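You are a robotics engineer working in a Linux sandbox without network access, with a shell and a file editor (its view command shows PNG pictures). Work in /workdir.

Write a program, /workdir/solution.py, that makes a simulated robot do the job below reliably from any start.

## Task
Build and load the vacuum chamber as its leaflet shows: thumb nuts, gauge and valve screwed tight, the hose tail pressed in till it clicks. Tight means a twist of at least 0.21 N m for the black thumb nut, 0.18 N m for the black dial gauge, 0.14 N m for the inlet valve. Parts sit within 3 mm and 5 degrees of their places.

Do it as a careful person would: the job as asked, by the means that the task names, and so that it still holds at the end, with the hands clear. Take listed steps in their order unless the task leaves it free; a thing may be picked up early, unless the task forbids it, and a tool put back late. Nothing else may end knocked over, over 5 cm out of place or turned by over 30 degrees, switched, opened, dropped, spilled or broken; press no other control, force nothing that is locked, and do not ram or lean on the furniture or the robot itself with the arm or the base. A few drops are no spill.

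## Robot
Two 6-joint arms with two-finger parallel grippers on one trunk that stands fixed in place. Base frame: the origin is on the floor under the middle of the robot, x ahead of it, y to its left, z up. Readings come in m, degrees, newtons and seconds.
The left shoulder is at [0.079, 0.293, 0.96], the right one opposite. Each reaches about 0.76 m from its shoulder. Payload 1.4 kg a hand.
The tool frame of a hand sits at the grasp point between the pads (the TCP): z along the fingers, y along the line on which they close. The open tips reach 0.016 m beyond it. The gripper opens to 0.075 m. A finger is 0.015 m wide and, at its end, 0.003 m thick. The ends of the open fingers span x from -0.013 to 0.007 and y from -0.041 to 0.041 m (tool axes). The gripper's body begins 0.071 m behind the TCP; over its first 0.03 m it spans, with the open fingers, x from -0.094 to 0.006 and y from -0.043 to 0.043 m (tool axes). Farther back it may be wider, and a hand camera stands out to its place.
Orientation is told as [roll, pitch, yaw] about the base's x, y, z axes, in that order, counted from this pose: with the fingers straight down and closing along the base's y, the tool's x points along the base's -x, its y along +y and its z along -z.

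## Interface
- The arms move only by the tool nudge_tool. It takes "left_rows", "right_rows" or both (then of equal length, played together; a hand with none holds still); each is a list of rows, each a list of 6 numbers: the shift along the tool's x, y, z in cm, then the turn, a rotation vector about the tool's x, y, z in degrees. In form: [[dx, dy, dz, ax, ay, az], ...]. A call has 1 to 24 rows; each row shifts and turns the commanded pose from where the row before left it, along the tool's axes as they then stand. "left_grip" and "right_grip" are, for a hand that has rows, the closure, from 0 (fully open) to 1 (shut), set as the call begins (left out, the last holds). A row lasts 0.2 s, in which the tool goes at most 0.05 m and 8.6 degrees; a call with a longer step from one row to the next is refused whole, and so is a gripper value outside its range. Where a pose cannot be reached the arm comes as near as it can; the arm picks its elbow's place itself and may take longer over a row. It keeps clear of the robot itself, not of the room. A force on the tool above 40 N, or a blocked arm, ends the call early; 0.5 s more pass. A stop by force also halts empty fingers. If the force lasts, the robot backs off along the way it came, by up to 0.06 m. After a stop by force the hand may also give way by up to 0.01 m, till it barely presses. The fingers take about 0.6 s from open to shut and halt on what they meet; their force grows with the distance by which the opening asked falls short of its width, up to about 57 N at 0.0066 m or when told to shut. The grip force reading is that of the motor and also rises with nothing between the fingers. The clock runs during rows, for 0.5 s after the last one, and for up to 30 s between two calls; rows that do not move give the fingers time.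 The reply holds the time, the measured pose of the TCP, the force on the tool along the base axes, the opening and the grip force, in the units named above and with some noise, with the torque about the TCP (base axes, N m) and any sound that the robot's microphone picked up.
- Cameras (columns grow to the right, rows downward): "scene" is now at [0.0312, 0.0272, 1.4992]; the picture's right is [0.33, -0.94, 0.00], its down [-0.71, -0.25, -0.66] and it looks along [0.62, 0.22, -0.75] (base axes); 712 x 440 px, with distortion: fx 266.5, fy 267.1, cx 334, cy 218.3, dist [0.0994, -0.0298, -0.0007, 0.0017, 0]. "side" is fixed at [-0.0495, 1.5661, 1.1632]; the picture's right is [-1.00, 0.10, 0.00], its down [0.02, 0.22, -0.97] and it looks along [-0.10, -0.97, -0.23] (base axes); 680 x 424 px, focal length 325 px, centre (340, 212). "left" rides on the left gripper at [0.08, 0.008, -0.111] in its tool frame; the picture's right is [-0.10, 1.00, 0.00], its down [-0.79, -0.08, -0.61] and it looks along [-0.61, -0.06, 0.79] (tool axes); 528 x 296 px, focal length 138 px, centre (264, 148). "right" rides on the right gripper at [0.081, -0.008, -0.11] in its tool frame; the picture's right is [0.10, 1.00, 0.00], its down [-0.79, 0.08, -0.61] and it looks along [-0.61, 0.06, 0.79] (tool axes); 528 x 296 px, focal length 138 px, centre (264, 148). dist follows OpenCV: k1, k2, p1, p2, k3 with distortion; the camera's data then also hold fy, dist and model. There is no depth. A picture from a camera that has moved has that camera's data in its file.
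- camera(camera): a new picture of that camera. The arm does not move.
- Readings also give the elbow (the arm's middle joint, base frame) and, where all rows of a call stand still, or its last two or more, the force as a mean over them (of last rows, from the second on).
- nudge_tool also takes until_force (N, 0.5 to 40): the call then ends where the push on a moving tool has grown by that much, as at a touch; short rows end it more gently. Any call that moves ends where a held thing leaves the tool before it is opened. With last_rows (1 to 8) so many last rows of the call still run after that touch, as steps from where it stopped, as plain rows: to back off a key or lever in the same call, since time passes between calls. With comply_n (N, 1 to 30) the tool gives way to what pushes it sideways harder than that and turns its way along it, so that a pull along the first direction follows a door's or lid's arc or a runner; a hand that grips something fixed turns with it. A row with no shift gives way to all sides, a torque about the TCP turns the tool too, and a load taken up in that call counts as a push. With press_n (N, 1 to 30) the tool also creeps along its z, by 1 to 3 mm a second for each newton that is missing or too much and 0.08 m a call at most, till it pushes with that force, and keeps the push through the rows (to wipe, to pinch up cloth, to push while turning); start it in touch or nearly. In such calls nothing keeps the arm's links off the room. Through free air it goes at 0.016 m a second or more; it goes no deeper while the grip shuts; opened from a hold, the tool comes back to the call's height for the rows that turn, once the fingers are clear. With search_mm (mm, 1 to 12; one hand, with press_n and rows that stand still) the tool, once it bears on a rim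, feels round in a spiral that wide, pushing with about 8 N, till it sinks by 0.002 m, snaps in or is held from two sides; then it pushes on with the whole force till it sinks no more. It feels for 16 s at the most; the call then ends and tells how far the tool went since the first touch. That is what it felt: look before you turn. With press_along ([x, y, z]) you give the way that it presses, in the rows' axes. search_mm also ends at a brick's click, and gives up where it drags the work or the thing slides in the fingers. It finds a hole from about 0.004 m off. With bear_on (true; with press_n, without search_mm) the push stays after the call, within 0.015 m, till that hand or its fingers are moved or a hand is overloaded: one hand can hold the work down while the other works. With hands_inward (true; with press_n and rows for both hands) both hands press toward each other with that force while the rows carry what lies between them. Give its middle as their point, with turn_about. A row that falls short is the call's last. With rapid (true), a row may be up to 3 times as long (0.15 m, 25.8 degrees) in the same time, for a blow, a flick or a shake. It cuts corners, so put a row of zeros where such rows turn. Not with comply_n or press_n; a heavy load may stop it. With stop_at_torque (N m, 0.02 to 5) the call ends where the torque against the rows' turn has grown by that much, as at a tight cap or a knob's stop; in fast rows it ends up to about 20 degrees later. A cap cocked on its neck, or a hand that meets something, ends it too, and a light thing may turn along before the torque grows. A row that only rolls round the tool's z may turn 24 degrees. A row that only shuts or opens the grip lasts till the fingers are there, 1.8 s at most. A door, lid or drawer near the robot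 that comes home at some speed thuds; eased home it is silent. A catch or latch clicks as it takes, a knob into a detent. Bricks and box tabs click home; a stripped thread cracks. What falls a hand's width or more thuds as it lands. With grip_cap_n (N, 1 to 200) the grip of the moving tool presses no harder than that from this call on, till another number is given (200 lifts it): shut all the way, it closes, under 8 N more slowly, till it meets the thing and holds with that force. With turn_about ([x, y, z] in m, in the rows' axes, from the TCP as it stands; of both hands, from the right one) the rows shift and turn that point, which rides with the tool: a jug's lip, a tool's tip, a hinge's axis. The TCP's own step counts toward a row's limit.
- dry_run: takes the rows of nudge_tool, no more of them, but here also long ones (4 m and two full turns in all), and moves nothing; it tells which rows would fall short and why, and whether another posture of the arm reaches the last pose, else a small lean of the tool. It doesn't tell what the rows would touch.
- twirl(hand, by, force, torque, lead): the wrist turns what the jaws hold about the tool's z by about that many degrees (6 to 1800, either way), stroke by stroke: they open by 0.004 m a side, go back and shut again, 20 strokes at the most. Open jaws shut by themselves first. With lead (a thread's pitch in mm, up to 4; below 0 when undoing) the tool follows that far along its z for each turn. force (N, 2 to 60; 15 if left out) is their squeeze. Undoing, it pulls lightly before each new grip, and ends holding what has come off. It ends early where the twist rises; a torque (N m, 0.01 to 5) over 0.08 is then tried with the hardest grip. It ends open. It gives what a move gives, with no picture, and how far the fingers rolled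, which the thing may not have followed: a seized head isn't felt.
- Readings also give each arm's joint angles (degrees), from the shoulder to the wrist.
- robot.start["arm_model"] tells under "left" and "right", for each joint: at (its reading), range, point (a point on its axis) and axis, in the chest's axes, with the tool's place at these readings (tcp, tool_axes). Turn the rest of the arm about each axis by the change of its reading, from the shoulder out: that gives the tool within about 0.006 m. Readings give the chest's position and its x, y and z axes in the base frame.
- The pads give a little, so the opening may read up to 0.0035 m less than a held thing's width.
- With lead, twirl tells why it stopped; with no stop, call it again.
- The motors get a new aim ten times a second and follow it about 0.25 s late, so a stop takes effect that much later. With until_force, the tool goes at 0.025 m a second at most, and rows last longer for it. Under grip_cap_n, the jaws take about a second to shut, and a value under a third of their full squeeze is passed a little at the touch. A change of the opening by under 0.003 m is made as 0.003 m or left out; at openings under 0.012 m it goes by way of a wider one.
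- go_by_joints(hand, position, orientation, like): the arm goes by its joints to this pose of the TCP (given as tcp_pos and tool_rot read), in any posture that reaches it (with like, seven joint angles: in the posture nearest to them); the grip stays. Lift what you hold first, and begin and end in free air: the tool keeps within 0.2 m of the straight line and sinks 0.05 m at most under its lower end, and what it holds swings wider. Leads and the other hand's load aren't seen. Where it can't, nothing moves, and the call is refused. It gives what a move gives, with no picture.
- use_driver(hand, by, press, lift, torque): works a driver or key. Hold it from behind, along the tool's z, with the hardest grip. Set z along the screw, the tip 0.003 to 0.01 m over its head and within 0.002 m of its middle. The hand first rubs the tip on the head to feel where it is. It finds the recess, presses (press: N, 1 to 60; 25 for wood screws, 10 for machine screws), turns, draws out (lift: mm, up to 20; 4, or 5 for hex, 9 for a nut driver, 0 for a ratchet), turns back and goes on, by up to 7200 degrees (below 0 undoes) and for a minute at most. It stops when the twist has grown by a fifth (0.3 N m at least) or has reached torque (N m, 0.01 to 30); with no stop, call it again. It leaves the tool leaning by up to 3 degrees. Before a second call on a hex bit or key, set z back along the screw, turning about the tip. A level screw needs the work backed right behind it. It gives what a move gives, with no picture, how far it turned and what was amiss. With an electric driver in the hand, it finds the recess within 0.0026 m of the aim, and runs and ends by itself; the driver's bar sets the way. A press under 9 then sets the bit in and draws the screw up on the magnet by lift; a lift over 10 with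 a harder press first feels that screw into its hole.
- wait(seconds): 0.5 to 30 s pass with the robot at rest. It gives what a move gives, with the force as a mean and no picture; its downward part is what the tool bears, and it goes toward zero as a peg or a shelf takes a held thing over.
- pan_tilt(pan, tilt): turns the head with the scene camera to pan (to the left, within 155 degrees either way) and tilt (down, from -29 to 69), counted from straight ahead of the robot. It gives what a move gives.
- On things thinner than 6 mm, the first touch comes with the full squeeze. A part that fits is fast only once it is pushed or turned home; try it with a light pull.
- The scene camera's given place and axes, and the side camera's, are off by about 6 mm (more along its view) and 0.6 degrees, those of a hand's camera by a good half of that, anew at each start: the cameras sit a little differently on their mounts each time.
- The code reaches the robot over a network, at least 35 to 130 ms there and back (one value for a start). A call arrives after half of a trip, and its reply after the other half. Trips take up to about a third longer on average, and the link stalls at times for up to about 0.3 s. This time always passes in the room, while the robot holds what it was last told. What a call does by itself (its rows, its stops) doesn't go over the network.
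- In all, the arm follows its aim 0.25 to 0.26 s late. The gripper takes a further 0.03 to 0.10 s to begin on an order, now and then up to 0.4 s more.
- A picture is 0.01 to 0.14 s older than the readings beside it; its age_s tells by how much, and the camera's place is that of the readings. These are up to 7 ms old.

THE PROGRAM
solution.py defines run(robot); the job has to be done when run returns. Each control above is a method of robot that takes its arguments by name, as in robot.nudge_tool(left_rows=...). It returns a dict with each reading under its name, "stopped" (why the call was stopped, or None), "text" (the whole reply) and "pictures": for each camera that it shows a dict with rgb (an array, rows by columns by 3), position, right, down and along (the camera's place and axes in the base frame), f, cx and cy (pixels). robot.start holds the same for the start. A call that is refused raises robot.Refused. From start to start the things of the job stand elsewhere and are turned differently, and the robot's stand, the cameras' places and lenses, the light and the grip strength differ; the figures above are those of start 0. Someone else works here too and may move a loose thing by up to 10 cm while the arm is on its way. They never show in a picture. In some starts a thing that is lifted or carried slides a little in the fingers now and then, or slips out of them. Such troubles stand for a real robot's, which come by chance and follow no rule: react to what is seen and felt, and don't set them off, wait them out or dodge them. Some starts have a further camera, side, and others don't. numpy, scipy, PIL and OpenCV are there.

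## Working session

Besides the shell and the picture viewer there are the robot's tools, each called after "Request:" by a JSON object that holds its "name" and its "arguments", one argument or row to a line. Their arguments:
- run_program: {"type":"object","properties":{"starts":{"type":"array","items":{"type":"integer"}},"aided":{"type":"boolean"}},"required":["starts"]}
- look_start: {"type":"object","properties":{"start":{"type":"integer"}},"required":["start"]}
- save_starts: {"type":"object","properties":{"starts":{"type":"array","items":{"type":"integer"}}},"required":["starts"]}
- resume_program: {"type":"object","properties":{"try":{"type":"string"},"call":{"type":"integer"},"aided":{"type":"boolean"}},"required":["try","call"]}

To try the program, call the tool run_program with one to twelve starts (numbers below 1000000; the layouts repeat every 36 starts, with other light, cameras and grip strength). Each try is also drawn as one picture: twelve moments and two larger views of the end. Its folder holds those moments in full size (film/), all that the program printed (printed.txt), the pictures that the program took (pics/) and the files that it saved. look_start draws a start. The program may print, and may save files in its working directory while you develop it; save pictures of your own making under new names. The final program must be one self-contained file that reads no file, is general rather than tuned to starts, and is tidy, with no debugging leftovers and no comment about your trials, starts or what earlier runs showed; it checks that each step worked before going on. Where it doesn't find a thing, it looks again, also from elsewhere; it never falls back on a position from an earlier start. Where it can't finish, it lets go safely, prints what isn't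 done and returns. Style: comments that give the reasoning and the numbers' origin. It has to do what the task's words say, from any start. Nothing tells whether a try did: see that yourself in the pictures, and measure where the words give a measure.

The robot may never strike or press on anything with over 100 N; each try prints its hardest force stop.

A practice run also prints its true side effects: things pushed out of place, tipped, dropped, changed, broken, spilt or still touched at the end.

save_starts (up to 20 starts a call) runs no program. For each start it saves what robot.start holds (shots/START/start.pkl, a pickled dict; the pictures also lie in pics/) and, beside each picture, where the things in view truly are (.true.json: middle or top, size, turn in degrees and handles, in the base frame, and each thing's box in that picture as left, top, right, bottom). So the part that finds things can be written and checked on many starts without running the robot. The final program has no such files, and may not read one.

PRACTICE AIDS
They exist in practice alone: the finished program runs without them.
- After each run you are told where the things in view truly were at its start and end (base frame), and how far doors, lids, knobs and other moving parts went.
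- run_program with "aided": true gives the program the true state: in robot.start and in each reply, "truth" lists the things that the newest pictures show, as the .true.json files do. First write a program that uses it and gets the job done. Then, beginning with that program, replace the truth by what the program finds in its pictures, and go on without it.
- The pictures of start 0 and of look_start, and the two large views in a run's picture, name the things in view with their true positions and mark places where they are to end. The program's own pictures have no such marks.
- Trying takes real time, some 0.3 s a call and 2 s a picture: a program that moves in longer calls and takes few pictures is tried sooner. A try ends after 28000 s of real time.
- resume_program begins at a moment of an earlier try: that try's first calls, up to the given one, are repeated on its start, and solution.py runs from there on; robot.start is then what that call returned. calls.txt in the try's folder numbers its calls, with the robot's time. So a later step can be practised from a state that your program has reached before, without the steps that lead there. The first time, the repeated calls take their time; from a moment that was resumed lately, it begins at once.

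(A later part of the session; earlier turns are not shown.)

```bash
cd /workdir && cat src/k_handling.py
```

```text
# ---------------------------------------------------------------------------
# Handling: taking a part, bringing it over its place under both hands' cameras, setting it in.
# ---------------------------------------------------------------------------

SQUEEZE = {"ring": 8, "washer": 40, "cradle": 20, "black gasket": 20, "red gasket": 20, "nut": 40,
           "sinker": 35, "gauge": 35, "valve": 35, "tube": 45}  # N; the rest take the full grip
FULL_SQUEEZE = 200
LIFT, HOVER = 26 * MM, 13 * MM
APPROACH = {"base": 40 * MM, "tube": 42 * MM}  # the fingers' way down, where it is longer than LIFT
NO_OFFSET = np.zeros(6)


def nearest_turn(T, like, symmetry):
    """T turned about its own axis, as its symmetry allows, to lie as near as it can to `like`."""
    angle = yaw_of(inverse(T) @ like)
    return T @ flat(yaw=angle - (wrapped(angle, 2 * np.pi / symmetry) if symmetry else 0))


def approach(thing, T):
    """How far the fingers come straight down round a part that lies at T."""
    return max(LIFT, np.ptp(thing.corners @ T[2, :3]) / 2 + 15 * MM) if toppled(T) else APPROACH.get(thing.kind, LIFT)


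def pushing(*forces):
    return [np.r_[force, 0, 0, 0] for force in forces]


class Seat:
    """Where a part goes: `at` in the target's axes. Heights over that, in mm: `entry`, where it first meets
    what guides it; `rise`, from where it comes straight down; `drop`, where it is let go. It has `play` to
    each side, and its yaw matters as much as it moves a point at `lever`. It comes from `aside` of a neighbour,
    and on its way down it `passes` closely round a part."""

    def __init__(self, target, at, entry, rise, play, lever=0, drop=0, aside=0 * EX, passes=None):
        self.target, self.expected, self.at = target, target.T, pose(at=np.array(at) * MM)
        self.entry, self.rise, self.play, self.lever, self.drop = np.array([entry, rise, play, lever, drop]) * MM
        self.aside, self.passes, self.eyes = aside * MM, passes, []  # the last: the hands whose cameras see it

    @property
    def place(self):
        return self.target.T @ self.at

    def facing(self, T, arm):
        """T turned as near to the held part as the seat allows."""
        return nearest_turn(T, arm.part, arm.held.symmetry if self.lever else 0)


class Handling(Seeking):
    # ----- taking

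    def on_table(self, thing, T=None):
        """The end of a plan at which a part lies now, or would lie at T."""
        there = thing if T is None else Thing(thing.kind, T)
        poses = [there.T] if toppled(there.T) else thing.alike(there.T)
        return poses, approach(thing, there.T), SIDE_ROOM, self.standing([thing]) + [there]

    def find_again(self, thing, arm, doubt=8 * MM, seen=None):
        """Look at a part from nearby; returns its pose as this arm reads it, which was `seen` last time."""
        view, correction = self.look(arm), np.eye(4)
        if thing.on_tray or thing.fitted:  # a small part's own outline tells its distance poorly
            correction, seen = self.anchored(view, self.one("tray" if thing.on_tray else "base")), None
        T = thing.T if seen is None else seen
        fit = self.sight(view, thing, T, doubt, *((0.1, 0.2) if thing.on_tray else (1.2, 5)))
        note("  sight", thing.kind, (fit.T[:3, 3] - thing.T[:3, 3]) * 1000, yaw_of(fit.T @ inverse(thing.T)) / DEG, fit.match, fit.seen)  #dev
        if fit.seen > 0.2:  # else it is hidden from here, and the grip will tell
            # A part that was moved a little still matches by up to 0.5.
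            least = 0.35 if thing.sought or thing.on_tray or thing.fitted else 0.55
            if fit.match < least * (1 if thing.kind == "lid" else thing.plainness):  # the lid shows well on wood
                raise Missing(thing)
            self.set_pose(thing, fit.T)
            T = fit.T
        T = inverse(correction) @ T
        return turned(pose(thing.T[:3, :3], T[:3, 3]), yaw_of(T @ inverse(thing.T)) * EZ)

    def reach_for(self, plan, thing, side_room=SIDE_ROOM, find=None):
        """Bring the open fingers round a part; returns the grip's pose in the tool's axes."""
        arm, held_at = plan.arm, inverse(thing.T) @ plan.poses[0] @ plan.grip.T
        way = upright_ways(arm, thing.T @ held_at, approach(thing, thing.T))
        self.make_room(arm, way)
        arm.set_opening(plan.grip.span + 2 * side_room)
        try:
            self.arrive(arm, way[-1])
        except Failed:
            thing.missed.append((arm.side, (thing.T @ held_at)[:3, :3]))
            raise
        T = find() if find else self.find_again(thing, arm, (25 if thing.kind in PAINT else 10) * MM)
        arm.move(arm.hover(T @ held_at, 10 * MM, aside=3.5 * MM), 0.01)
        goal = (find() if find else self.find_again(thing, arm, seen=T)) @ held_at
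        arm.trim(goal, side_room / 10, 25 * MM * (thing.kind == "blank"))  # its pocket keeps a blank from turning
        if 0 < plan.grip.tip < 1 * MM:  # a thin part on a bare top: the fingertips have to rest on that
            arm.swing_to(goal[2, 3] + 3 * MM)
            arm.dip(goal[2, 3] - 5 * MM)
            goal[2, 3] = arm.tool[2, 3] + plan.grip.tip
        else:
            arm.swing_to(goal[2, 3])
        note("  at grasp", (arm.tool[:3, 3] - goal[:3, 3]) * 1000, turn_vector(arm.tool @ inverse(goal)) / DEG)  #dev
        if norm(arm.tool[:3, 3] - goal[:3, 3]) > 6 * MM:
            thing.missed.append((arm.side, goal[:3, :3]))
            raise Failed(f"the fingers do not get round the {thing.kind}")
        return inverse(arm.tool) @ goal

    def close_on(self, arm, thing, grip):
        arm.grip(0, grip_cap_n=SQUEEZE.get(thing.kind, FULL_SQUEEZE))
        note("  opening", arm.opening * 1000, arm.reading("finger_force"))  #dev
        # The pads give by up to 3.5 mm; a curved wall reads 2 mm thicker than it is.
        if not max(grip.width - 4 * MM, 1 * MM) < arm.opening < grip.width + 4 * MM:
            thing.missed.append((arm.side, arm.tool[:3, :3]))
            raise Failed(f"the fingers closed to {arm.opening / MM:.1f} mm on the {thing.kind}")

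    def take(self, plan, thing, side_room=SIDE_ROOM, find=None):
        arm, grip, miss = plan.arm, plan.grip, self.reach_for(plan, thing, side_room, find)
        self.close_on(arm, thing, grip)
        if thing.on_tray:  # a strained hand would jam the part in its pocket
            arm.rest()
        # The closing fingers centre the part between them, and square it.
        in_hand = shifted(turned(miss, np.cross(miss[:3, 1], EY)), -miss[1, 3] * EY) @ inverse(grip.T)
        arm.held, arm.in_hand, arm.as_taken, arm.grasp = thing, in_hand, in_hand, grip
        thing.taken_from, thing.missed, start = (thing.T, thing.on_tray), [], arm.tool
        thing.on_tray = thing.fitted = thing.sought = False
        arm.rise(LIFT)
        if (arm.tool - start)[2, 3] < LIFT / 3:
            T, thing.on_tray = thing.taken_from
            self.let_go(arm, T, LIFT, SIDE_ROOM)
            raise Failed(f"the {thing.kind} does not come up")
        self.check_hold(arm, [self.look(arm)], 0.03)

    def check_hold(self, arm, views, margin, correction=np.eye(4)):
        """See how the part sits in the fingers; a change has to match better by `margin`.

        Between the pads a part can only slide, and swing about the line of grip.
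        """
        thing, tool = arm.held, correction @ arm.tool
        if not arm.holds:
            raise Failed(f"the {thing.kind} has left the fingers")
        line, scale = tool[:3, 1], np.repeat([MM, DEG], 3)
        level = unit(np.cross(line, EZ))
        pads = pose(np.column_stack([level, line, np.cross(level, line)]), apply(tool, 10 * MM * EZ))
        own = inverse(tool @ arm.as_taken) @ pads
        to_part = np.kron(np.eye(2), own[:3, :3])
        to_part[:3, 3:] = np.cross(own[:3, 3], own[:3, :3].T).T
        spread = np.diag([2, 1.5, 2, 3, 5, 3] if arm.grasp.rough else [2, 0.5, 2, 0.5, 1.5, 0.7])
        sight = unit(apply(inverse(pads), views[0].T[:3, 3]) * [1, 0, 1])
        if len(views) == 1 and thing.kind in ("washer", "ring", "nut"):  # a small outline tells little of its distance
            spread[:3, :3] -= 1.7 * np.outer(sight, sight)
        steps = np.vstack([spread[::2, ::2]] + [(*far * sight[::2], 0) for far in (3, 6) if len(views) > 1])
        spread = to_part * scale @ spread

        def best(slips, prior=None):
            starts = [pads @ nudged(scale * [x, 0, z, 0, swing, 0]) @ inverse(pads) @ tool @ arm.in_hand
                      for x, z, swing in slips]
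            return max((self.fit(views, thing, spread @ spread.T, start if prior is None else prior,
                                 (3, 2, 1.5, 1.5), start) for start in starts), key=lambda fit: fit.odds)

        fit = best([(0, 0, 0), *steps, *-steps], tool @ arm.as_taken)
        # A blank's long edges still match if it slides along them. A washer is too faint to be sought farther off.
        if fit.match < {"blank": 0.8, "washer": 0}.get(thing.kind, 0.45):
            far = best([*itertools.product([0], (0, -5, -10), range(-24, 25, 8)), (0, -15, 0), (0, -20, 0)])
            if far.match > fit.match + 0.11:
                fit, arm.as_taken = far, inverse(tool) @ far.T
                note("    SLID")  #dev
        kept = self.fit(views, thing, [0.01] * 6, tool @ arm.in_hand, (1.5,))
        change = inverse(pads) @ fit.T @ inverse(tool @ arm.in_hand) @ pads  #dev
        note("    held", change[:3, 3] * 1000, turn_vector(change) / DEG, fit.match, kept.match, fit.seen, arm.opening * 1000)  #dev
        if max(fit.match, kept.match) < 0.2 * thing.plainness and fit.seen > 0.4:
            raise Failed(f"the {thing.kind} is not seen in the fingers")
        margin = 0.3 if thing.kind in ("washer", "tube") else margin  # what lies behind easily passes for their edges
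        if fit.match > max(kept.match + margin, 0.3 * thing.plainness):
            arm.in_hand = inverse(tool) @ fit.T

    # ----- lining up

    def in_seat(self, thing, seat):
        """The end of a plan at which a part is let go in its seat."""
        poses = thing.alike(lifted(seat.place, seat.drop), any_turn=not seat.lever)
        return poses, seat.rise - seat.drop, SEAT_ROOM, self.standing([thing])

    def carry(self, arm, seat):
        """Bring the held part over its seat, turned as suits the way it now sits in the fingers."""
        thing, actual = arm.held, copy.copy(arm.grasp)
        actual.T, actual.cost = inverse(arm.in_hand), -20
        plan = best_plan([arm], thing, [self.in_seat(thing, seat)], [actual, arm.grasp])
        if not plan.arm:
            raise Failed(f"the {thing.kind} can't be set in with this grip")
        mouth = lifted(plan.poses[0], seat.entry - seat.drop)
        way = upright_ways(arm, mouth @ plan.grip.T, seat.rise - seat.entry)
        tops = arm.chain.solve(np.array([shifted(arm.chain.tool(way[-1]), k * seat.aside) for k in (0, 1, 2)]))
        roomy = arm.room(tops) > DEG
        roomy[roomy] = Space(arm, self.standing()).clearance(tops[roomy], arm.opening) > 4 * MM
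        self.make_room(arm, way)
        self.go(arm, tops[max(np.flatnonzero(roomy), default=0)], 0.02)
        foot = apply(mouth, thing.corners[::max(len(thing.corners) // 12, 1)] * [1, 1, 0.3])
        other, camera = self.other(arm), arm.chain.tool(way[0]) @ arm.mount
        by_feel = seat.target.kind == "rod"
        seat.eyes = [arm, other] if not by_feel and self.watch(other, foot, camera, way) else [arm]
        self.come_over(arm, seat, self.sight_seat(arm, seat, [arm]))
        checkpoint(self, "over " + thing.kind)  #dev

    def pass_over(self, arm, gate):
        """Lower the tube through a pose where it clears the sinker's corners by only 7 mm."""
        arm.move(arm.hover(gate, 10 * MM))
        arm.trim(gate, 1.2 * MM)
        arm.swing_to(gate[2, 3] - 3 * MM)
        note("    gate", (arm.part - gate)[:3, 3] * 1000)  #dev
        arm.move(lifted(gate, -25 * MM) @ inverse(arm.in_hand), 0.005)

    def come_over(self, arm, seat, goal):
        """Go to hover over a pose of the held part, by stages: a part that lands on something presses only lightly."""
        if seat.passes and arm.part[2, 3] > seat.passes.T[2, 3] + 15 * MM:
            self.pass_over(arm, lifted(goal, seat.passes.T[2, 3] + 12 * MM - goal[2, 3]))
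        start, end = arm.tool, shifted(arm.hover(goal, HOVER), seat.aside)
        heights = [start[2, 3] - 40 * MM] * bool(seat.aside.any() and start[2, 3] - end[2, 3] > 50 * MM)
        for height in heights + [end[2, 3]]:
            arm.move(shifted(end, (start - end)[:3, 3] * (height - end[2, 3]) / max(start[2, 3] - end[2, 3], MM)), 0.006)
            if arm.tool[2, 3] > height + 12 * MM:
                raise Failed(f"the {arm.held.kind} meets something on its way down")

    def sight_seat(self, arm, seat, eyes):
        """See how the held part and its seat lie; returns the seat's mouth as the arm reads it."""
        snapshot(self, seat, eyes)  #dev
        views, target, base = [self.look(hand) for hand in eyes], seat.target, self.one("base")
        correction = [self.anchored(view, base) for view in views][0]
        if target is not base:
            others = self.hiding(target, *[t for t in (base, self.one("lid")) if target.kind in ("rod", "port")])
            spread = np.array([1, 1, 0.5, 0.3, 0.3, 1]) * len(views) / 2
            fit = Fit(views, target.solids, seat.expected, spread, others, (2.5, 2, 1.5, 1.5))
            note("    target", (fit.T[:3, 3] - seat.expected[:3, 3]) * 1000, fit.match, fit.seen)  #dev
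            target.T = fit.T if fit.match > 0.3 and fit.seen > 0.6 else target.T
        if seat.passes and len(views) > 1 and not (seat.passes.sought or self.sits(seat.passes, views)):
            raise Missing(seat.passes)
        # Against the steel lid a single picture is faint: it has to speak clearly for a change.
        self.check_hold(arm, views, 0.15 if len(views) == 1 else 0, correction)
        return seat.facing(inverse(correction) @ lifted(seat.place, seat.entry), arm)

    def line_up(self, arm, seat, offset=NO_OFFSET, within=0.3 * MM):
        """Bring the held part to a few millimetres over its seat's mouth, shifted and turned by `offset`."""
        for _ in range(7):
            mouth = self.sight_seat(arm, seat, seat.eyes)
            goal = shifted(turned(mouth, offset[3:]), offset[:3])
            miss, above = arm.landing_miss(goal), arm.part[2, 3] - goal[2, 3]
            askew = tilt_of(inverse(goal) @ arm.landing(goal))
            note("    miss", miss[:2] * 1000, miss[2] / DEG, "askew", askew / DEG, "above", above * 1000)  #dev
            wide = min(norm(miss[:2]), norm(miss[:2] + seat.aside[:2])) > 6 * MM
            if wide or abs(miss[2]) > 3 * DEG or askew > 2.5 * DEG or not 0.5 * MM < above < 2 * HOVER:
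                self.come_over(arm, seat, goal)
            elif above < 8 * MM and norm(miss * [1, 1, seat.lever]) < 3 * MM:
                arm.trim(goal, max(within, seat.play / 3), seat.lever)
                return mouth
            # The wrist lifts the part as it steps outward, and lowers it as it steps inward.
            if arm.landing_miss(goal)[:2] @ unit(goal[:2, 3] - arm.chain.root[:2]) > 2 * MM:
                arm.swing_to(goal[2, 3] + 5 * MM)
            arm.trim(goal, 0.8 * MM, seat.lever)
            arm.swing_to(goal[2, 3] + 5 * MM)
        raise Failed(f"the {arm.held.kind} does not come to rest over its seat")

    # ----- setting in and letting go

    def peck_in(self, arm, seat, pecks=9):
        """Sink the part into the mouth, and return that. While it lands on the rim, try where the hole most likely is.

        The hole is sought among guesses (x, y, z, yaw). The cameras place it to about 0.5 mm, now and then to 1.2;
        a single camera is less sure along its line of sight, and there the rim's height tells how far off it was.
        """
        depth, scale, count = min(7 * MM, seat.entry - seat.drop), np.array([1, 1, seat.lever]), 900
        sight = unit(arm.part[:3, 3] - (arm.tool @ arm.mount)[:3, 3]) * (2.0 if len(seat.eyes) == 1 else 0.5)
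        guesses = (self.random.normal(size=(count, 4)) * self.random.choice([0.5, 0.5, 1.2], (count, 1))
                   + np.outer(self.random.normal(size=count), np.r_[sight, 0])) * MM / arm.held.plainness
        holes, rims, offset = guesses[:, [0, 1, 3]] * [1, 1, 0.6 * (seat.lever > 0)], [], NO_OFFSET
        odds, near = np.ones(count), np.exp(-cdist(holes, holes, "sqeuclidean") / (2 * seat.play ** 2))
        for peck in range(pecks):
            mouth = self.line_up(arm, seat, offset)
            at, rim = -arm.landing_miss(mouth) * scale, np.median(rims) if rims else 0.3 * MM
            deep = min(rim, 0.3 * MM) + (0.6 - 0.025 * peck) * depth  # the mouth may be higher than it looks
            for beyond in (5 * MM, depth + 2 * MM, depth + 6 * MM):
                arm.dip(mouth[2, 3] - beyond)
                under = mouth[2, 3] - arm.part[2, 3]
                if under > deep or -(0.8 if rims else 2) * MM < under - rim < 1 * MM:
                    break
            note("    under", under * 1000, "at", at * 1000, (arm.part - mouth)[:2, 3] * 1000)  #dev
            if under > deep:
                return mouth
            rims.append(under)
            odds *= 1 - 0.8 * np.exp(-(norm(holes - at) / seat.play) ** 4)
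            # The wrist and the pads give by about 0.3 mm under a peck.
            level = np.exp(-0.5 * ((np.median(rims[:3]) - 0.3 * MM + guesses[:, 2]) / (0.6 * MM)) ** 2) + 0.01
            x, y, yaw = holes[np.argmax(near @ (odds * level))] / np.maximum(scale, 1e-6)
            offset = np.array([x, y, 0, 0, 0, yaw])
            arm.swing_to(mouth[2, 3] - min(under, 0) + 4.5 * MM)
        return None

    def hook_on(self, arm, seat, back):
        """Thread a washer or a nut on its rod, from `back` mm short of it, and return the seat's mouth.

        Tipped, it lets the edge of the rod's end reach into its hole even if it is 2 mm off. Drawing the hole's
        wall against the rod then centres it, and there it is levelled.
        """
        space = Space(arm, self.standing())

        def ease(tip):  # drawn away from the robot, it slides more readily
            q = arm.chain.solve(turned(lifted(arm.part, -HOVER), tip) @ inverse(arm.in_hand))
            return min(arm.room(q) / DEG, 8) - 2 * np.nan_to_num(space.crowding(q, arm.opening)) - 5 * tip @ arm.tool[:3, 1]

        tip = max((way * 17 * DEG * unit(arm.tool[:3, 1] * [1, 1, 0]) for way in (1, -1)), key=ease)
        ahead = unit(np.cross(EZ, tip))  # the side that is raised
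        arm.move(shifted(turned(arm.part, tip), -back * MM * ahead) @ inverse(arm.in_hand), 0.015)
        mouth = self.line_up(arm, seat, np.r_[-back * MM * ahead, tip], 0.7 * MM)
        arm.dip(mouth[2, 3] - 4 * MM)
        if arm.part[2, 3] > mouth[2, 3] + 1.5 * MM:
            arm.dip(mouth[2, 3] - 5 * MM)
        def tell(label):  #dev
            d = (arm.part - mouth)[:3, 3] * 1000  #dev
            note("    hook", label, np.array([d @ ahead, d @ unit(tip), d[2]]), "tip", tip @ arm.tool[:3, 1] / DEG, arm.reading("contact_force"))  #dev
        tell("touch")  #dev
        touch, point, force = arm.part[:3, 3], arm.in_hand[:3, 3], -2 * EZ
        if abs(touch[2] - mouth[2, 3]) > 3.3 * MM:  # whatever it rests on, that is not the rod's end
            return None
        for pull in (2.5, 4, 6):
            last, force = force, pull * ahead - 2 * EZ
            arm.move(shifted(arm.tool, 3 * MM * ahead - MM * EZ), 0.001, push=pushing(last, force), at=point)
            tell(f"swept{pull}")  #dev
            gone = arm.part[:3, 3] - touch
            if gone @ ahead > 11 * MM:
                return None
            if gone[2] < -2.5 * MM:
                break
        level = pose(mouth[:3, :3], arm.part[:3, 3] - 3 * MM * EZ)
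        arm.move(level @ inverse(arm.in_hand), 0.012, push=pushing(force, 2.5 * (ahead - EZ), -2 * EZ), at=point)
        tell("level")  #dev
        level = arm.part[:3, 3]
        if touch[2] - level[2] < 3.5 * MM:
            return None
        arm.move(shifted(arm.tool, -3 * MM * ahead), push=pushing(-2 * EZ, -2 * ahead), at=point)
        tell("tug")  #dev
        return mouth if (level - arm.part[:3, 3]) @ ahead < 7 * MM else None  # beside the rod it comes away

    def lower(self, arm, seat, mouth, attempt):
        """Go on down from the mouth, harder while the part sticks; tells whether it got there.

        A stem that is only half in would topple out, so it has to be felt at its stop. The arm gives 0.25 mm
        a newton, and each further attempt allows for a millimetre by which the mouth may have been misjudged.
        """
        goal, point = lifted(mouth, seat.drop - seat.entry), arm.in_hand[:3, 3]
        for force in (1 if seat.drop else 2, 3, 5):
            arm.move(goal @ inverse(arm.in_hand), 0.003, push=pushing(0 * EZ, -force * EZ), at=point)
            short = arm.part[:3, 3] - goal[:3, 3]
            note("    down", short * 1000, turn_vector(arm.part @ inverse(goal)) / DEG)  #dev
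            if short[2] < (0.25 * (1 - force) + attempt if arm.held.kind in STEMMED else 2.5) * MM:
                return norm(short[:2]) < seat.play + 4.5 * MM
        return False

    def set_in(self, arm, seat):
        if seat.drop >= seat.entry:  # the fingers can't follow it in, but it has play enough to fall into place
            mouth = self.line_up(arm, seat)
            return arm.swing_to(mouth[2, 3])
        over, hooks = arm.tool, (4, 7.5, 1, 5.5) * (seat.target.kind == "rod")
        for attempt in range(3 if arm.held.kind in STEMMED else len(hooks) or 1):
            mouth = self.hook_on(arm, seat, hooks[attempt]) if hooks else self.peck_in(arm, seat)
            if mouth is not None and self.lower(arm, seat, mouth, attempt):
                return None
            arm.rise(over[2, 3] - arm.tool[2, 3])
            arm.move(over)
        raise Failed(f"the {arm.held.kind} does not go into its seat")

    def let_go(self, arm, T, rise, side_room):
        arm.held.T, arm.held = T, None
        arm.rest()  # what the part stands on takes over its weight
        arm.grip(arm.grasp.width + 2 * side_room)
        arm.rise(rise)

    def sits(self, thing, views):
        """Whether a part that was built in is seen in its place."""
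        starts = [shifted(thing.T, 2 * MM * way) for way in (0 * EZ, EZ, EX, -EX, EY, -EY)]
        fit = max((self.fit(views, thing, (1, 1, 1.5, 1.5, 1.5, 3), reaches=(3, 2, 1.5, 1.5), start=start)
                   for start in starts), key=lambda fit: fit.match)
        note("  SITS", thing.kind, (fit.T - thing.T)[:3, 3] * 1000, turn_vector(fit.T @ inverse(thing.T)) / DEG, fit.match, fit.seen)  #dev
        return fit.match > 0.45 * thing.plainness and norm((fit.T - thing.T)[:3, 3]) < 4.5 * MM

    def sight_ring(self, ring, arm):
        """A ring's place in its port as this arm reads it, and how far beside that it lies: NaN if it isn't there."""
        view, port = self.look(arm), lifted(ring.T, RECESS * MM)
        correction = self.anchored(view, self.one("base"))
        collar = Fit([view], SHAPES["collar"][0], port, (2, 2, 2, 0.3, 0.3, 0.1), reaches=(3, 2, 1.5, 1.5))
        T = shifted(ring.T, (collar.T - port)[:3, 3] * (collar.match > 0.4))
        fit = max((self.fit([view], ring, (3, 3, 0.7, 5, 5, 0.1), lifted(T, MM), (2, 1.5, 1.5), shifted(T, start))
                   for start in grid([-2, 0, 2], [-2, 0, 2], 1) * MM), key=lambda fit: fit.odds)
        note("  RING", (fit.T - T)[:3, 3] * 1000, fit.match, (T - ring.T)[:3, 3] * 1000, collar.match)  #dev
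        return inverse(correction) @ T, (fit.T - T)[:2, 3] * (1 if fit.match > 0.45 else np.nan)

    def ring_plan(self, ring, line, lift, tip, side_room):
        """Fingers that close nearly along a level line, as round a ring that lay `lift` mm over its place."""
        poses = [flat(*lifted(ring.T, lift * MM)[:3, 3], np.arctan2(line[1], line[0]) + yaw * DEG)
                 for yaw in (0, -20, 20, 160, 180, 200)]
        grips = [Grip((0, 0), 0, lean, 20, tip, tip + 2) for lean in LEANS]
        return best_plan(self.arms, ring, [(poses, LIFT, side_room, self.standing([ring]))], grips)

    def lift_ring(self, ring, off):
        """Take a ring that lies aslant in its port by its sides, with the fingertips resting on the rim."""
        def find():
            T, now = self.sight_ring(ring, plan.arm)
            return shifted(T, np.r_[off if np.isnan(now).any() else now, 0])

        plan = self.ring_plan(ring, (-off[1], off[0]), RECESS, 0.9, 1.5 * MM)
        if plan.arm:
            note("  LIFT", plan.arm.side, plan.cost, plan.grip.lean / DEG)  #dev
            self.take(plan, ring, 1.5 * MM, find)

    def centre_ring(self, ring, off):
        """A screw would wedge a ring that has caught on the rim of its recess into the hole. So the fingers
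        close round the recess, to the ring's width, and push it in. Tells whether the ring is seen in its port."""
        for tip in (1, 0.3, 1.7, 0.6):  # mm over the rim; the hand's height is known no better than these differ
            if not norm(off) > 1.4 * MM:  # in the recess it measures up to 1.1 mm
                break
            side_room = max(5 * MM, norm(off) + 2 * MM)
            plan = self.ring_plan(ring, off, 0, RECESS + tip, side_room)
            if plan.arm:
                note("  PUSH", plan.arm.side, plan.cost, plan.grip.lean / DEG)  #dev
                self.reach_for(plan, ring, side_room, lambda: self.sight_ring(ring, plan.arm)[0])
                plan.arm.grip(20 * MM)
                plan.arm.grip(28 * MM)
                plan.arm.rise(LIFT)
                off = self.sight_ring(ring, plan.arm)[1]
        if norm(off) > 2.2 * MM:  # that far off, its low side dips into the hole and can't be pushed
            self.lift_ring(ring, off)
            raise Failed("the ring has caught on the rim of its recess")
        return not np.isnan(off).any()
```

```bash
cd /workdir && cat src/ib_seeking.py
```

```text
# ---------------------------------------------------------------------------
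# Finding a part again after it has fallen or has been moved. What differs from the first
# pictures, and has its colours, tells where to look; two close pictures tell how it lies.
# ---------------------------------------------------------------------------

HUES = {**{kind: paint[0][0] for kind, (_, paint) in PAINT.items()},
        **dict.fromkeys(("washer", "sinker", "lid"), "haze grey white"),
        "blank": "maple red", "ring": "blue grey", "base": "blue grey white", "tube": "haze grey wood",
        "valve": "brass maple red grey", "gauge": "black white grey brass", "leaflet": "white grey black red brass",
        "tail": "brass brass maple"}  # from afar, thin brass blurs to maple's colour
SEARCH_STEP = 3 * MM  # about a pixel of the head's camera
PROPPED = {"blank": (25, 50, 72), "tail": (70, 115)}  # further tilts at which a part may lie against something


def hue_share(view, kind, pixels):
    if kind not in view.hues:
        view.hues[kind] = sum(map(colour_shares(view).get, HUES[kind].split()))
    return sample(view.hues[kind], pixels) * view.usable(pixels)


def changes(view, before, places):
    """How surely the places look different in two pictures; a pixel's shift between them doesn't count."""
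    now, then = sample(view.colour(), view.project(places)), before.project(places)
    low, high = (sample(spread(before.colour(), np.ones((3, 3))), then) for spread in (cv2.erode, cv2.dilate))
    differs = norm(np.maximum(np.maximum(low - now, now - high), 0) * [1, 2, 2])
    return np.where(before.usable(then), np.minimum(differs / 10, 1), 0.5)


def cheapest(places, costs, apart):
    """Costs and places, the cheapest first, no two nearer than `apart`."""
    costs = costs.copy()
    while costs.min() < np.inf:
        place = places[costs.argmin()]
        yield costs.min(), place
        costs[norm(places - place) < apart] = np.inf


def reach_to(arm, points):
    return norm(points[..., :2] - arm.chain.root[:2])


class Seeking(Cell):
    def nearer_arm(self, thing):
        return min(self.arms, key=lambda arm: reach_to(arm, thing.T[:3, 3]))

    def on_floor(self, places, known):
        """The places brought to what a part would lie on there: the table, or a wide, flat thing."""
        places = places * [1, 1, 0] + TABLE * EZ
        for thing in known:
            if thing.kind in ("tray", "base", "lid", "battens", "stand"):
                plate = thing.body[0]
                over = plate.sideways(apply(inverse(thing.T), places)[..., :2]) < 0
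                places[..., 2] = np.maximum(places[..., 2], over * (thing.T[2, 3] + plate.high))
        return places

    def lookouts(self):
        """Ever new pictures of the table: from the head, then from the hands."""
        yield self.look_over()
        behind = self.one("base").T[:3, 3] + 0.12 * EX  # what the chamber hides from the head
        for arm in self.arms:
            if self.watch(arm, behind + around(30, 0) * MM, pose(at=behind + EX), steep=True):
                yield self.look(arm)
        for turn_number in range(1, len(HEAD_TURNS)):
            yield self.look_over(turn_number)
        for arm, place in itertools.product(self.arms, SURVEY[::2]):
            with contextlib.suppress(Failed):
                self.go(arm, self.posture(arm, place), 0.035)
                yield self.look(arm)

    def in_sight(self, view, places, thing):
        hiding = [(t.solids, t.T) for t in self.standing([thing])] + view.hands
        return view.usable(view.project(places)) & unhidden(places, view.T[:3, 3], hiding)

    def blots(self, view, places, thing):
        """How much each of a grid of places looks like a lost part in a picture."""
        before = min(self.first_views, key=lambda first: norm(first.T[:3, 3] - view.T[:3, 3]))
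        odds = changes(view, before, places) * hue_share(view, thing.kind, view.project(places))
        odds[odds > 0.1] *= self.in_sight(view, places[odds > 0.1], thing)
        # A blot of the part's own size counts; a wider one is something else.
        width = thing.size.max() / 2.5 / SEARCH_STEP
        return (cv2.GaussianBlur(odds, (0, 0), width) - cv2.GaussianBlur(odds, (0, 0), 3 * width)).ravel()

    def misleading(self, places, thing):
        """Which of a grid of places are beside something else that has a lost part's colours."""
        first, hues = self.first_views[0], set(HUES[thing.kind].split())
        alike = cv2.dilate(hue_share(first, thing.kind, first.project(places)), np.ones((9, 9))) > 0.5
        for other in self.standing([thing]):
            if hues.intersection(HUES.get(other.kind, "").split()):
                alike |= other.shadow_distance(places) < 8 * MM
        return alike.ravel()

    def sightings(self, thing, lost_at, views):
        """Ever new places where a lost part may lie: the likeliest, by all the views so far that show them."""
        low, high = WORKSPACE
        xs, ys = (np.arange(a, b, SEARCH_STEP) for a, b in zip((self.front, low[1]), (high[0], self.left_end)))
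        floor = self.on_floor(grid(xs, ys, 0), self.standing([thing]))
        places = floor + max(thing.size.min() / 2, 2 * MM) * EZ
        rows, blots = places.reshape(len(ys), len(xs), 3), []
        prior = np.where(self.misleading(rows, thing), 0.2, 1) / (1 + (norm(floor - lost_at) / 0.3) ** 2)
        for lookout in self.lookouts():
            views.append(lookout)
            blots += [self.blots(view, rows, thing) for view in views[len(blots):]]
            some = np.flatnonzero(np.max(blots, 0) > 0.03)
            if len(some):
                showing = sum(self.in_sight(view, places[some], thing) for view in views)
                tried = sum(norm(floor[some] - place) < 0.6 * thing.size.max() + 12 * MM for place in thing.searched)
                merits = (prior * np.maximum(blots, 0).sum(0))[some] / (showing + 1) * 0.2 ** tried
                thing.searched += (floor[some[merits.argmax()]],)
                note("  sightings", merits.max(), thing.searched[-1] * 1000)  #dev
                yield thing.searched[-1]

    def can_lie(self, thing, T, filling):
        """Whether a part, given by points that fill it, would rest on something at T, and not inside anything."""
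        points, known = apply(T, filling), [t for t in self.standing([thing]) if t.kind != "unknown"]
        gaps = np.array([points[:, 2] - TABLE] + [t.distance(points, 10 * MM) for t in known])
        depths = -gaps[[True] + [bool(t.solids) for t in known]].min(0)
        sunk = (depths > 3 * MM).mean() > 0.25 or (T[2, 2] < -0.7 and depths.max() > 6 * MM)  # upright, it may be in a hole
        twins = [norm(apply(t.T, t.middle) - apply(T, t.middle)) for t in known if t.kind == thing.kind]
        return gaps.min() < 6 * MM and not sunk and min(twins, default=1) > np.median(thing.size) / 2

    def lying_guesses(self, view, thing, place):
        """For each way in which a part can lie, the four poses near a place that suit a picture's edges best."""
        others, guesses = self.hiding(thing), []
        for rest in thing.rests() + [turn(tilt * DEG * EY) for tilt in PROPPED.get(thing.kind, ())]:
            slid = []
            for T in thing.laid_out(rest, place, 15 * DEG):
                outline = Outline(view, thing.solids, T, others)
                if len(outline.at) > 5:
                    shift, merit = outline.best_slide(T, 10 * MM + thing.size.max() / 3)
                    slid.append((merit, shifted(T, shift)))
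            guesses += [T for _, T in sorted(slid, key=lambda guess: -guess[0])[:4]]
        return guesses

    def lying_fit(self, views, thing, place, last):
        """How a part lies near a place, if not as it did `last`: (how well that matches, its pose)."""
        def near(T, to=place, within=25 * MM + thing.size.max() / 2):
            return norm((apply(T, thing.middle) - to)[:2]) < within

        former, filling = [last, thing.taken_from[0], thing.home], self.random.uniform(*thing.bounds, (2000, 3))
        filling = filling[thing.distance(apply(thing.T, filling), MM) < 0]
        others = self.hiding(thing)

        def rated(T, propped):
            """Each edge found speaks for a pose and each missing one against; a propped pose needs more."""
            spread = level_spread(T, (6, 6, 6, 10, 10, 10) if propped else (5, 5, 1.5, 1, 1, 8))
            fit = Fit(views, thing.solids, T, spread, others, (7, 5, 3, 2, 1.5, 1.5)[not propped:])
            outlines = [o for o in (Outline(view, thing.solids, fit.T, others) for view in views) if len(o.at)]
            if fit.seen < 0.3 or not outlines or not near(fit.T) or not self.can_lie(thing, fit.T, filling):
                return -np.inf, 0.0, T
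            hue = np.hstack([hue_share(o.view, thing.kind, o.at + 1.5 * o.normals) for o in outlines]).mean()
            seen = sum(len(o.at) / o.whole for o in outlines) / len(views)
            match = fit.match / np.sqrt(thing.plainness) * min(hue / 0.4, 1) * min(seen / 0.4, 1)
            return (match - 0.3 - 0.1 * propped) * sum(o.weights.sum() for o in outlines), match, fit.T

        fits, foot = [(-np.inf, 0.0, last)], place
        for view, starts in ((views[0], list(filter(near, former))), (views[-1], [])):  # then round the best so far
            # The tray's outline is the same either way round.
            fits += [rated(T, propped) for T in starts + self.lying_guesses(view, thing, foot)
                     for propped in (False, True) if thing.kind != "tray" or T[:3, 0] @ last[:3, 0] > 0]
            _, match, T = max(fits, key=lambda fit: fit[0])
            foot = np.r_[apply(T, thing.middle)[:2], apply(T, thing.corners)[:, 2].min()] if match > 0.25 else place
        leaders = []
        for _, match, T in sorted(fits, key=lambda fit: -fit[0]):
            leaders += [T] * bool(match > 0.25 and all(tilt_of(inverse(T) @ other) > 40 * DEG for other in leaders))
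        if thing.kind == "tail":  # turned end for end about its collar, it looks much the same
            leaders = [U for T in leaders for U in (T, T @ pose(turn(np.pi * EX), thing.solids[0].high * EZ))]
        # A fit may suit only one picture, and be too near to that camera or too far.
        for T, view, step in itertools.product(leaders[:3], views, (-8, -4, 0, 4, 8)):
            fits.append(rated(shifted(T, step * MM * unit(apply(T, thing.middle) - view.T[:3, 3])), True))
        for attempt in range(27):  # shake the best three, ever less
            T = sorted(fits, key=lambda fit: -fit[0])[attempt % 3][2] @ pose(at=thing.middle)
            shake = self.random.normal(0, np.repeat([5 * MM, 16 * DEG], 3)) * (1 - attempt / 27)
            fits.append(rated(T @ nudged(shake) @ pose(at=-thing.middle), True))
        self.all_fits = fits  #dev
        _, match, T = max(fits, key=lambda fit: fit[0])
        if not any(near(T, apply(old, thing.middle), thing.size.max() / 2) for old in former):
            # Edges that were there from the start belong to something else.
            before = Fit(nearest_views(self.first_views, T, 3)[1:], thing.solids, T, (3, 3, 2, 1, 1, 1), reaches=(2, 1.5))
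            match -= max(before.match - 0.15, 0)
        return match, T

    def keep_off(self, thing, place, radius):
        """While a part is sought, the hands stay over the height that it may have near a place."""
        height = max(15 * MM, *(np.ptp(thing.corners @ rest[2]) for rest in thing.rests()))
        room = Round((thing.size.max() / 2 + radius) / MM, (-400, height / MM))
        self.things = self.things + [Thing("unknown", flat(*place), [room])]

    def close_views(self, thing, place, last):
        """Two pictures of a place, taken across each other."""
        points, views = place + around(thing.size.max() / 2 + 10 * MM, 10 * MM), []
        nearer = min(self.arms, key=lambda arm: reach_to(arm, place))
        if norm((apply(last, thing.middle) - place)[:2]) > MM or apply(last, thing.corners)[:, 2].min() > place[2] + 15 * MM:
            thing.T = thing.laid_out(np.eye(3), place)[0]
        self.keep_off(thing, place, 15 * MM)
        for arm in (nearer, nearer, self.other(nearer), self.other(nearer)):
            if len(views) < 2:
                with contextlib.suppress(Failed):
                    self.park(self.other(arm))
                if self.watch(arm, points, views[0].T if views else pose(at=place + EX), steep=True, sought=thing):
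                    views.append(self.look(arm))
        return views

    def best_find(self, thing):
        """The best fit of a part at the places where it may have got to: (how well that matches, its pose)."""
        last, lost_at = thing.T, self.on_floor(apply(thing.T, thing.middle), self.standing([thing]))
        best, views, known = (0.0, last), [], self.things
        for view, gone in itertools.product(self.first_views, known):
            if norm((gone.T - gone.first_T)[:3, 3]) > 20 * MM:  # the first pictures don't tell what it hid
                view.cover(apply(inverse(view.T) @ gone.first_T, gone.corners), 3)
        self.keep_off(thing, np.r_[lost_at[:2], TABLE], 0.1)
        self.things += [Thing("unknown", last, thing.body)] * (thing.fitted or thing.on_tray)
        try:
            for place in itertools.chain([lost_at], itertools.islice(self.sightings(thing, lost_at, views), 9)):
                close = self.close_views(thing, place, last)
                views += close
                if close:
                    best = max(best, self.lying_fit(close, thing, place, last), key=lambda found: found[0])
                note("  inspected", thing.kind, place * 1000, best[0], fmt(best[1]))  #dev
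                stayed = norm(apply(best[1], thing.middle) - apply(last, thing.middle)) < 3.5 * MM and not thing.sought
                if best[0] > (0.5 if stayed else 0.65):  # other things' edges can match by 0.6
                    thing.searched = ()
                    break
        finally:
            self.things, thing.T = known, last
        return best[0], thing.right_way_up(best[1])

    def locate(self, thing):
        """Search for a part. One that was built in counts as there unless it is plainly seen elsewhere."""
        last, (match, T) = thing.T, self.best_find(thing)
        shift = apply(T, thing.middle) - apply(last, thing.middle)
        least = (4 if thing.kind == "lid" else 7) * DEG  # off its stand, the lid leans on the boss under it
        tipped = tilt_of(inverse(T) @ last) > np.clip(6 * MM / thing.size.max(), least, 20 * DEG)
        as_before = abs(shift[2]) < 3.5 * MM and not tipped and not toppled(last)
        seated, thing.sought = thing.on_tray or thing.fitted, True
        leeway = 10 * MM if thing.kind == "nut" else 3.5 * MM * as_before  # that near its rod, a nut is on it
        if match < (0.6 if seated else 0.45) or (seated and norm(shift) < leeway):
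            return
        thing.on_tray = thing.fitted = False
        if as_before:
            self.set_pose(thing, T)
        else:
            thing.T = T
```

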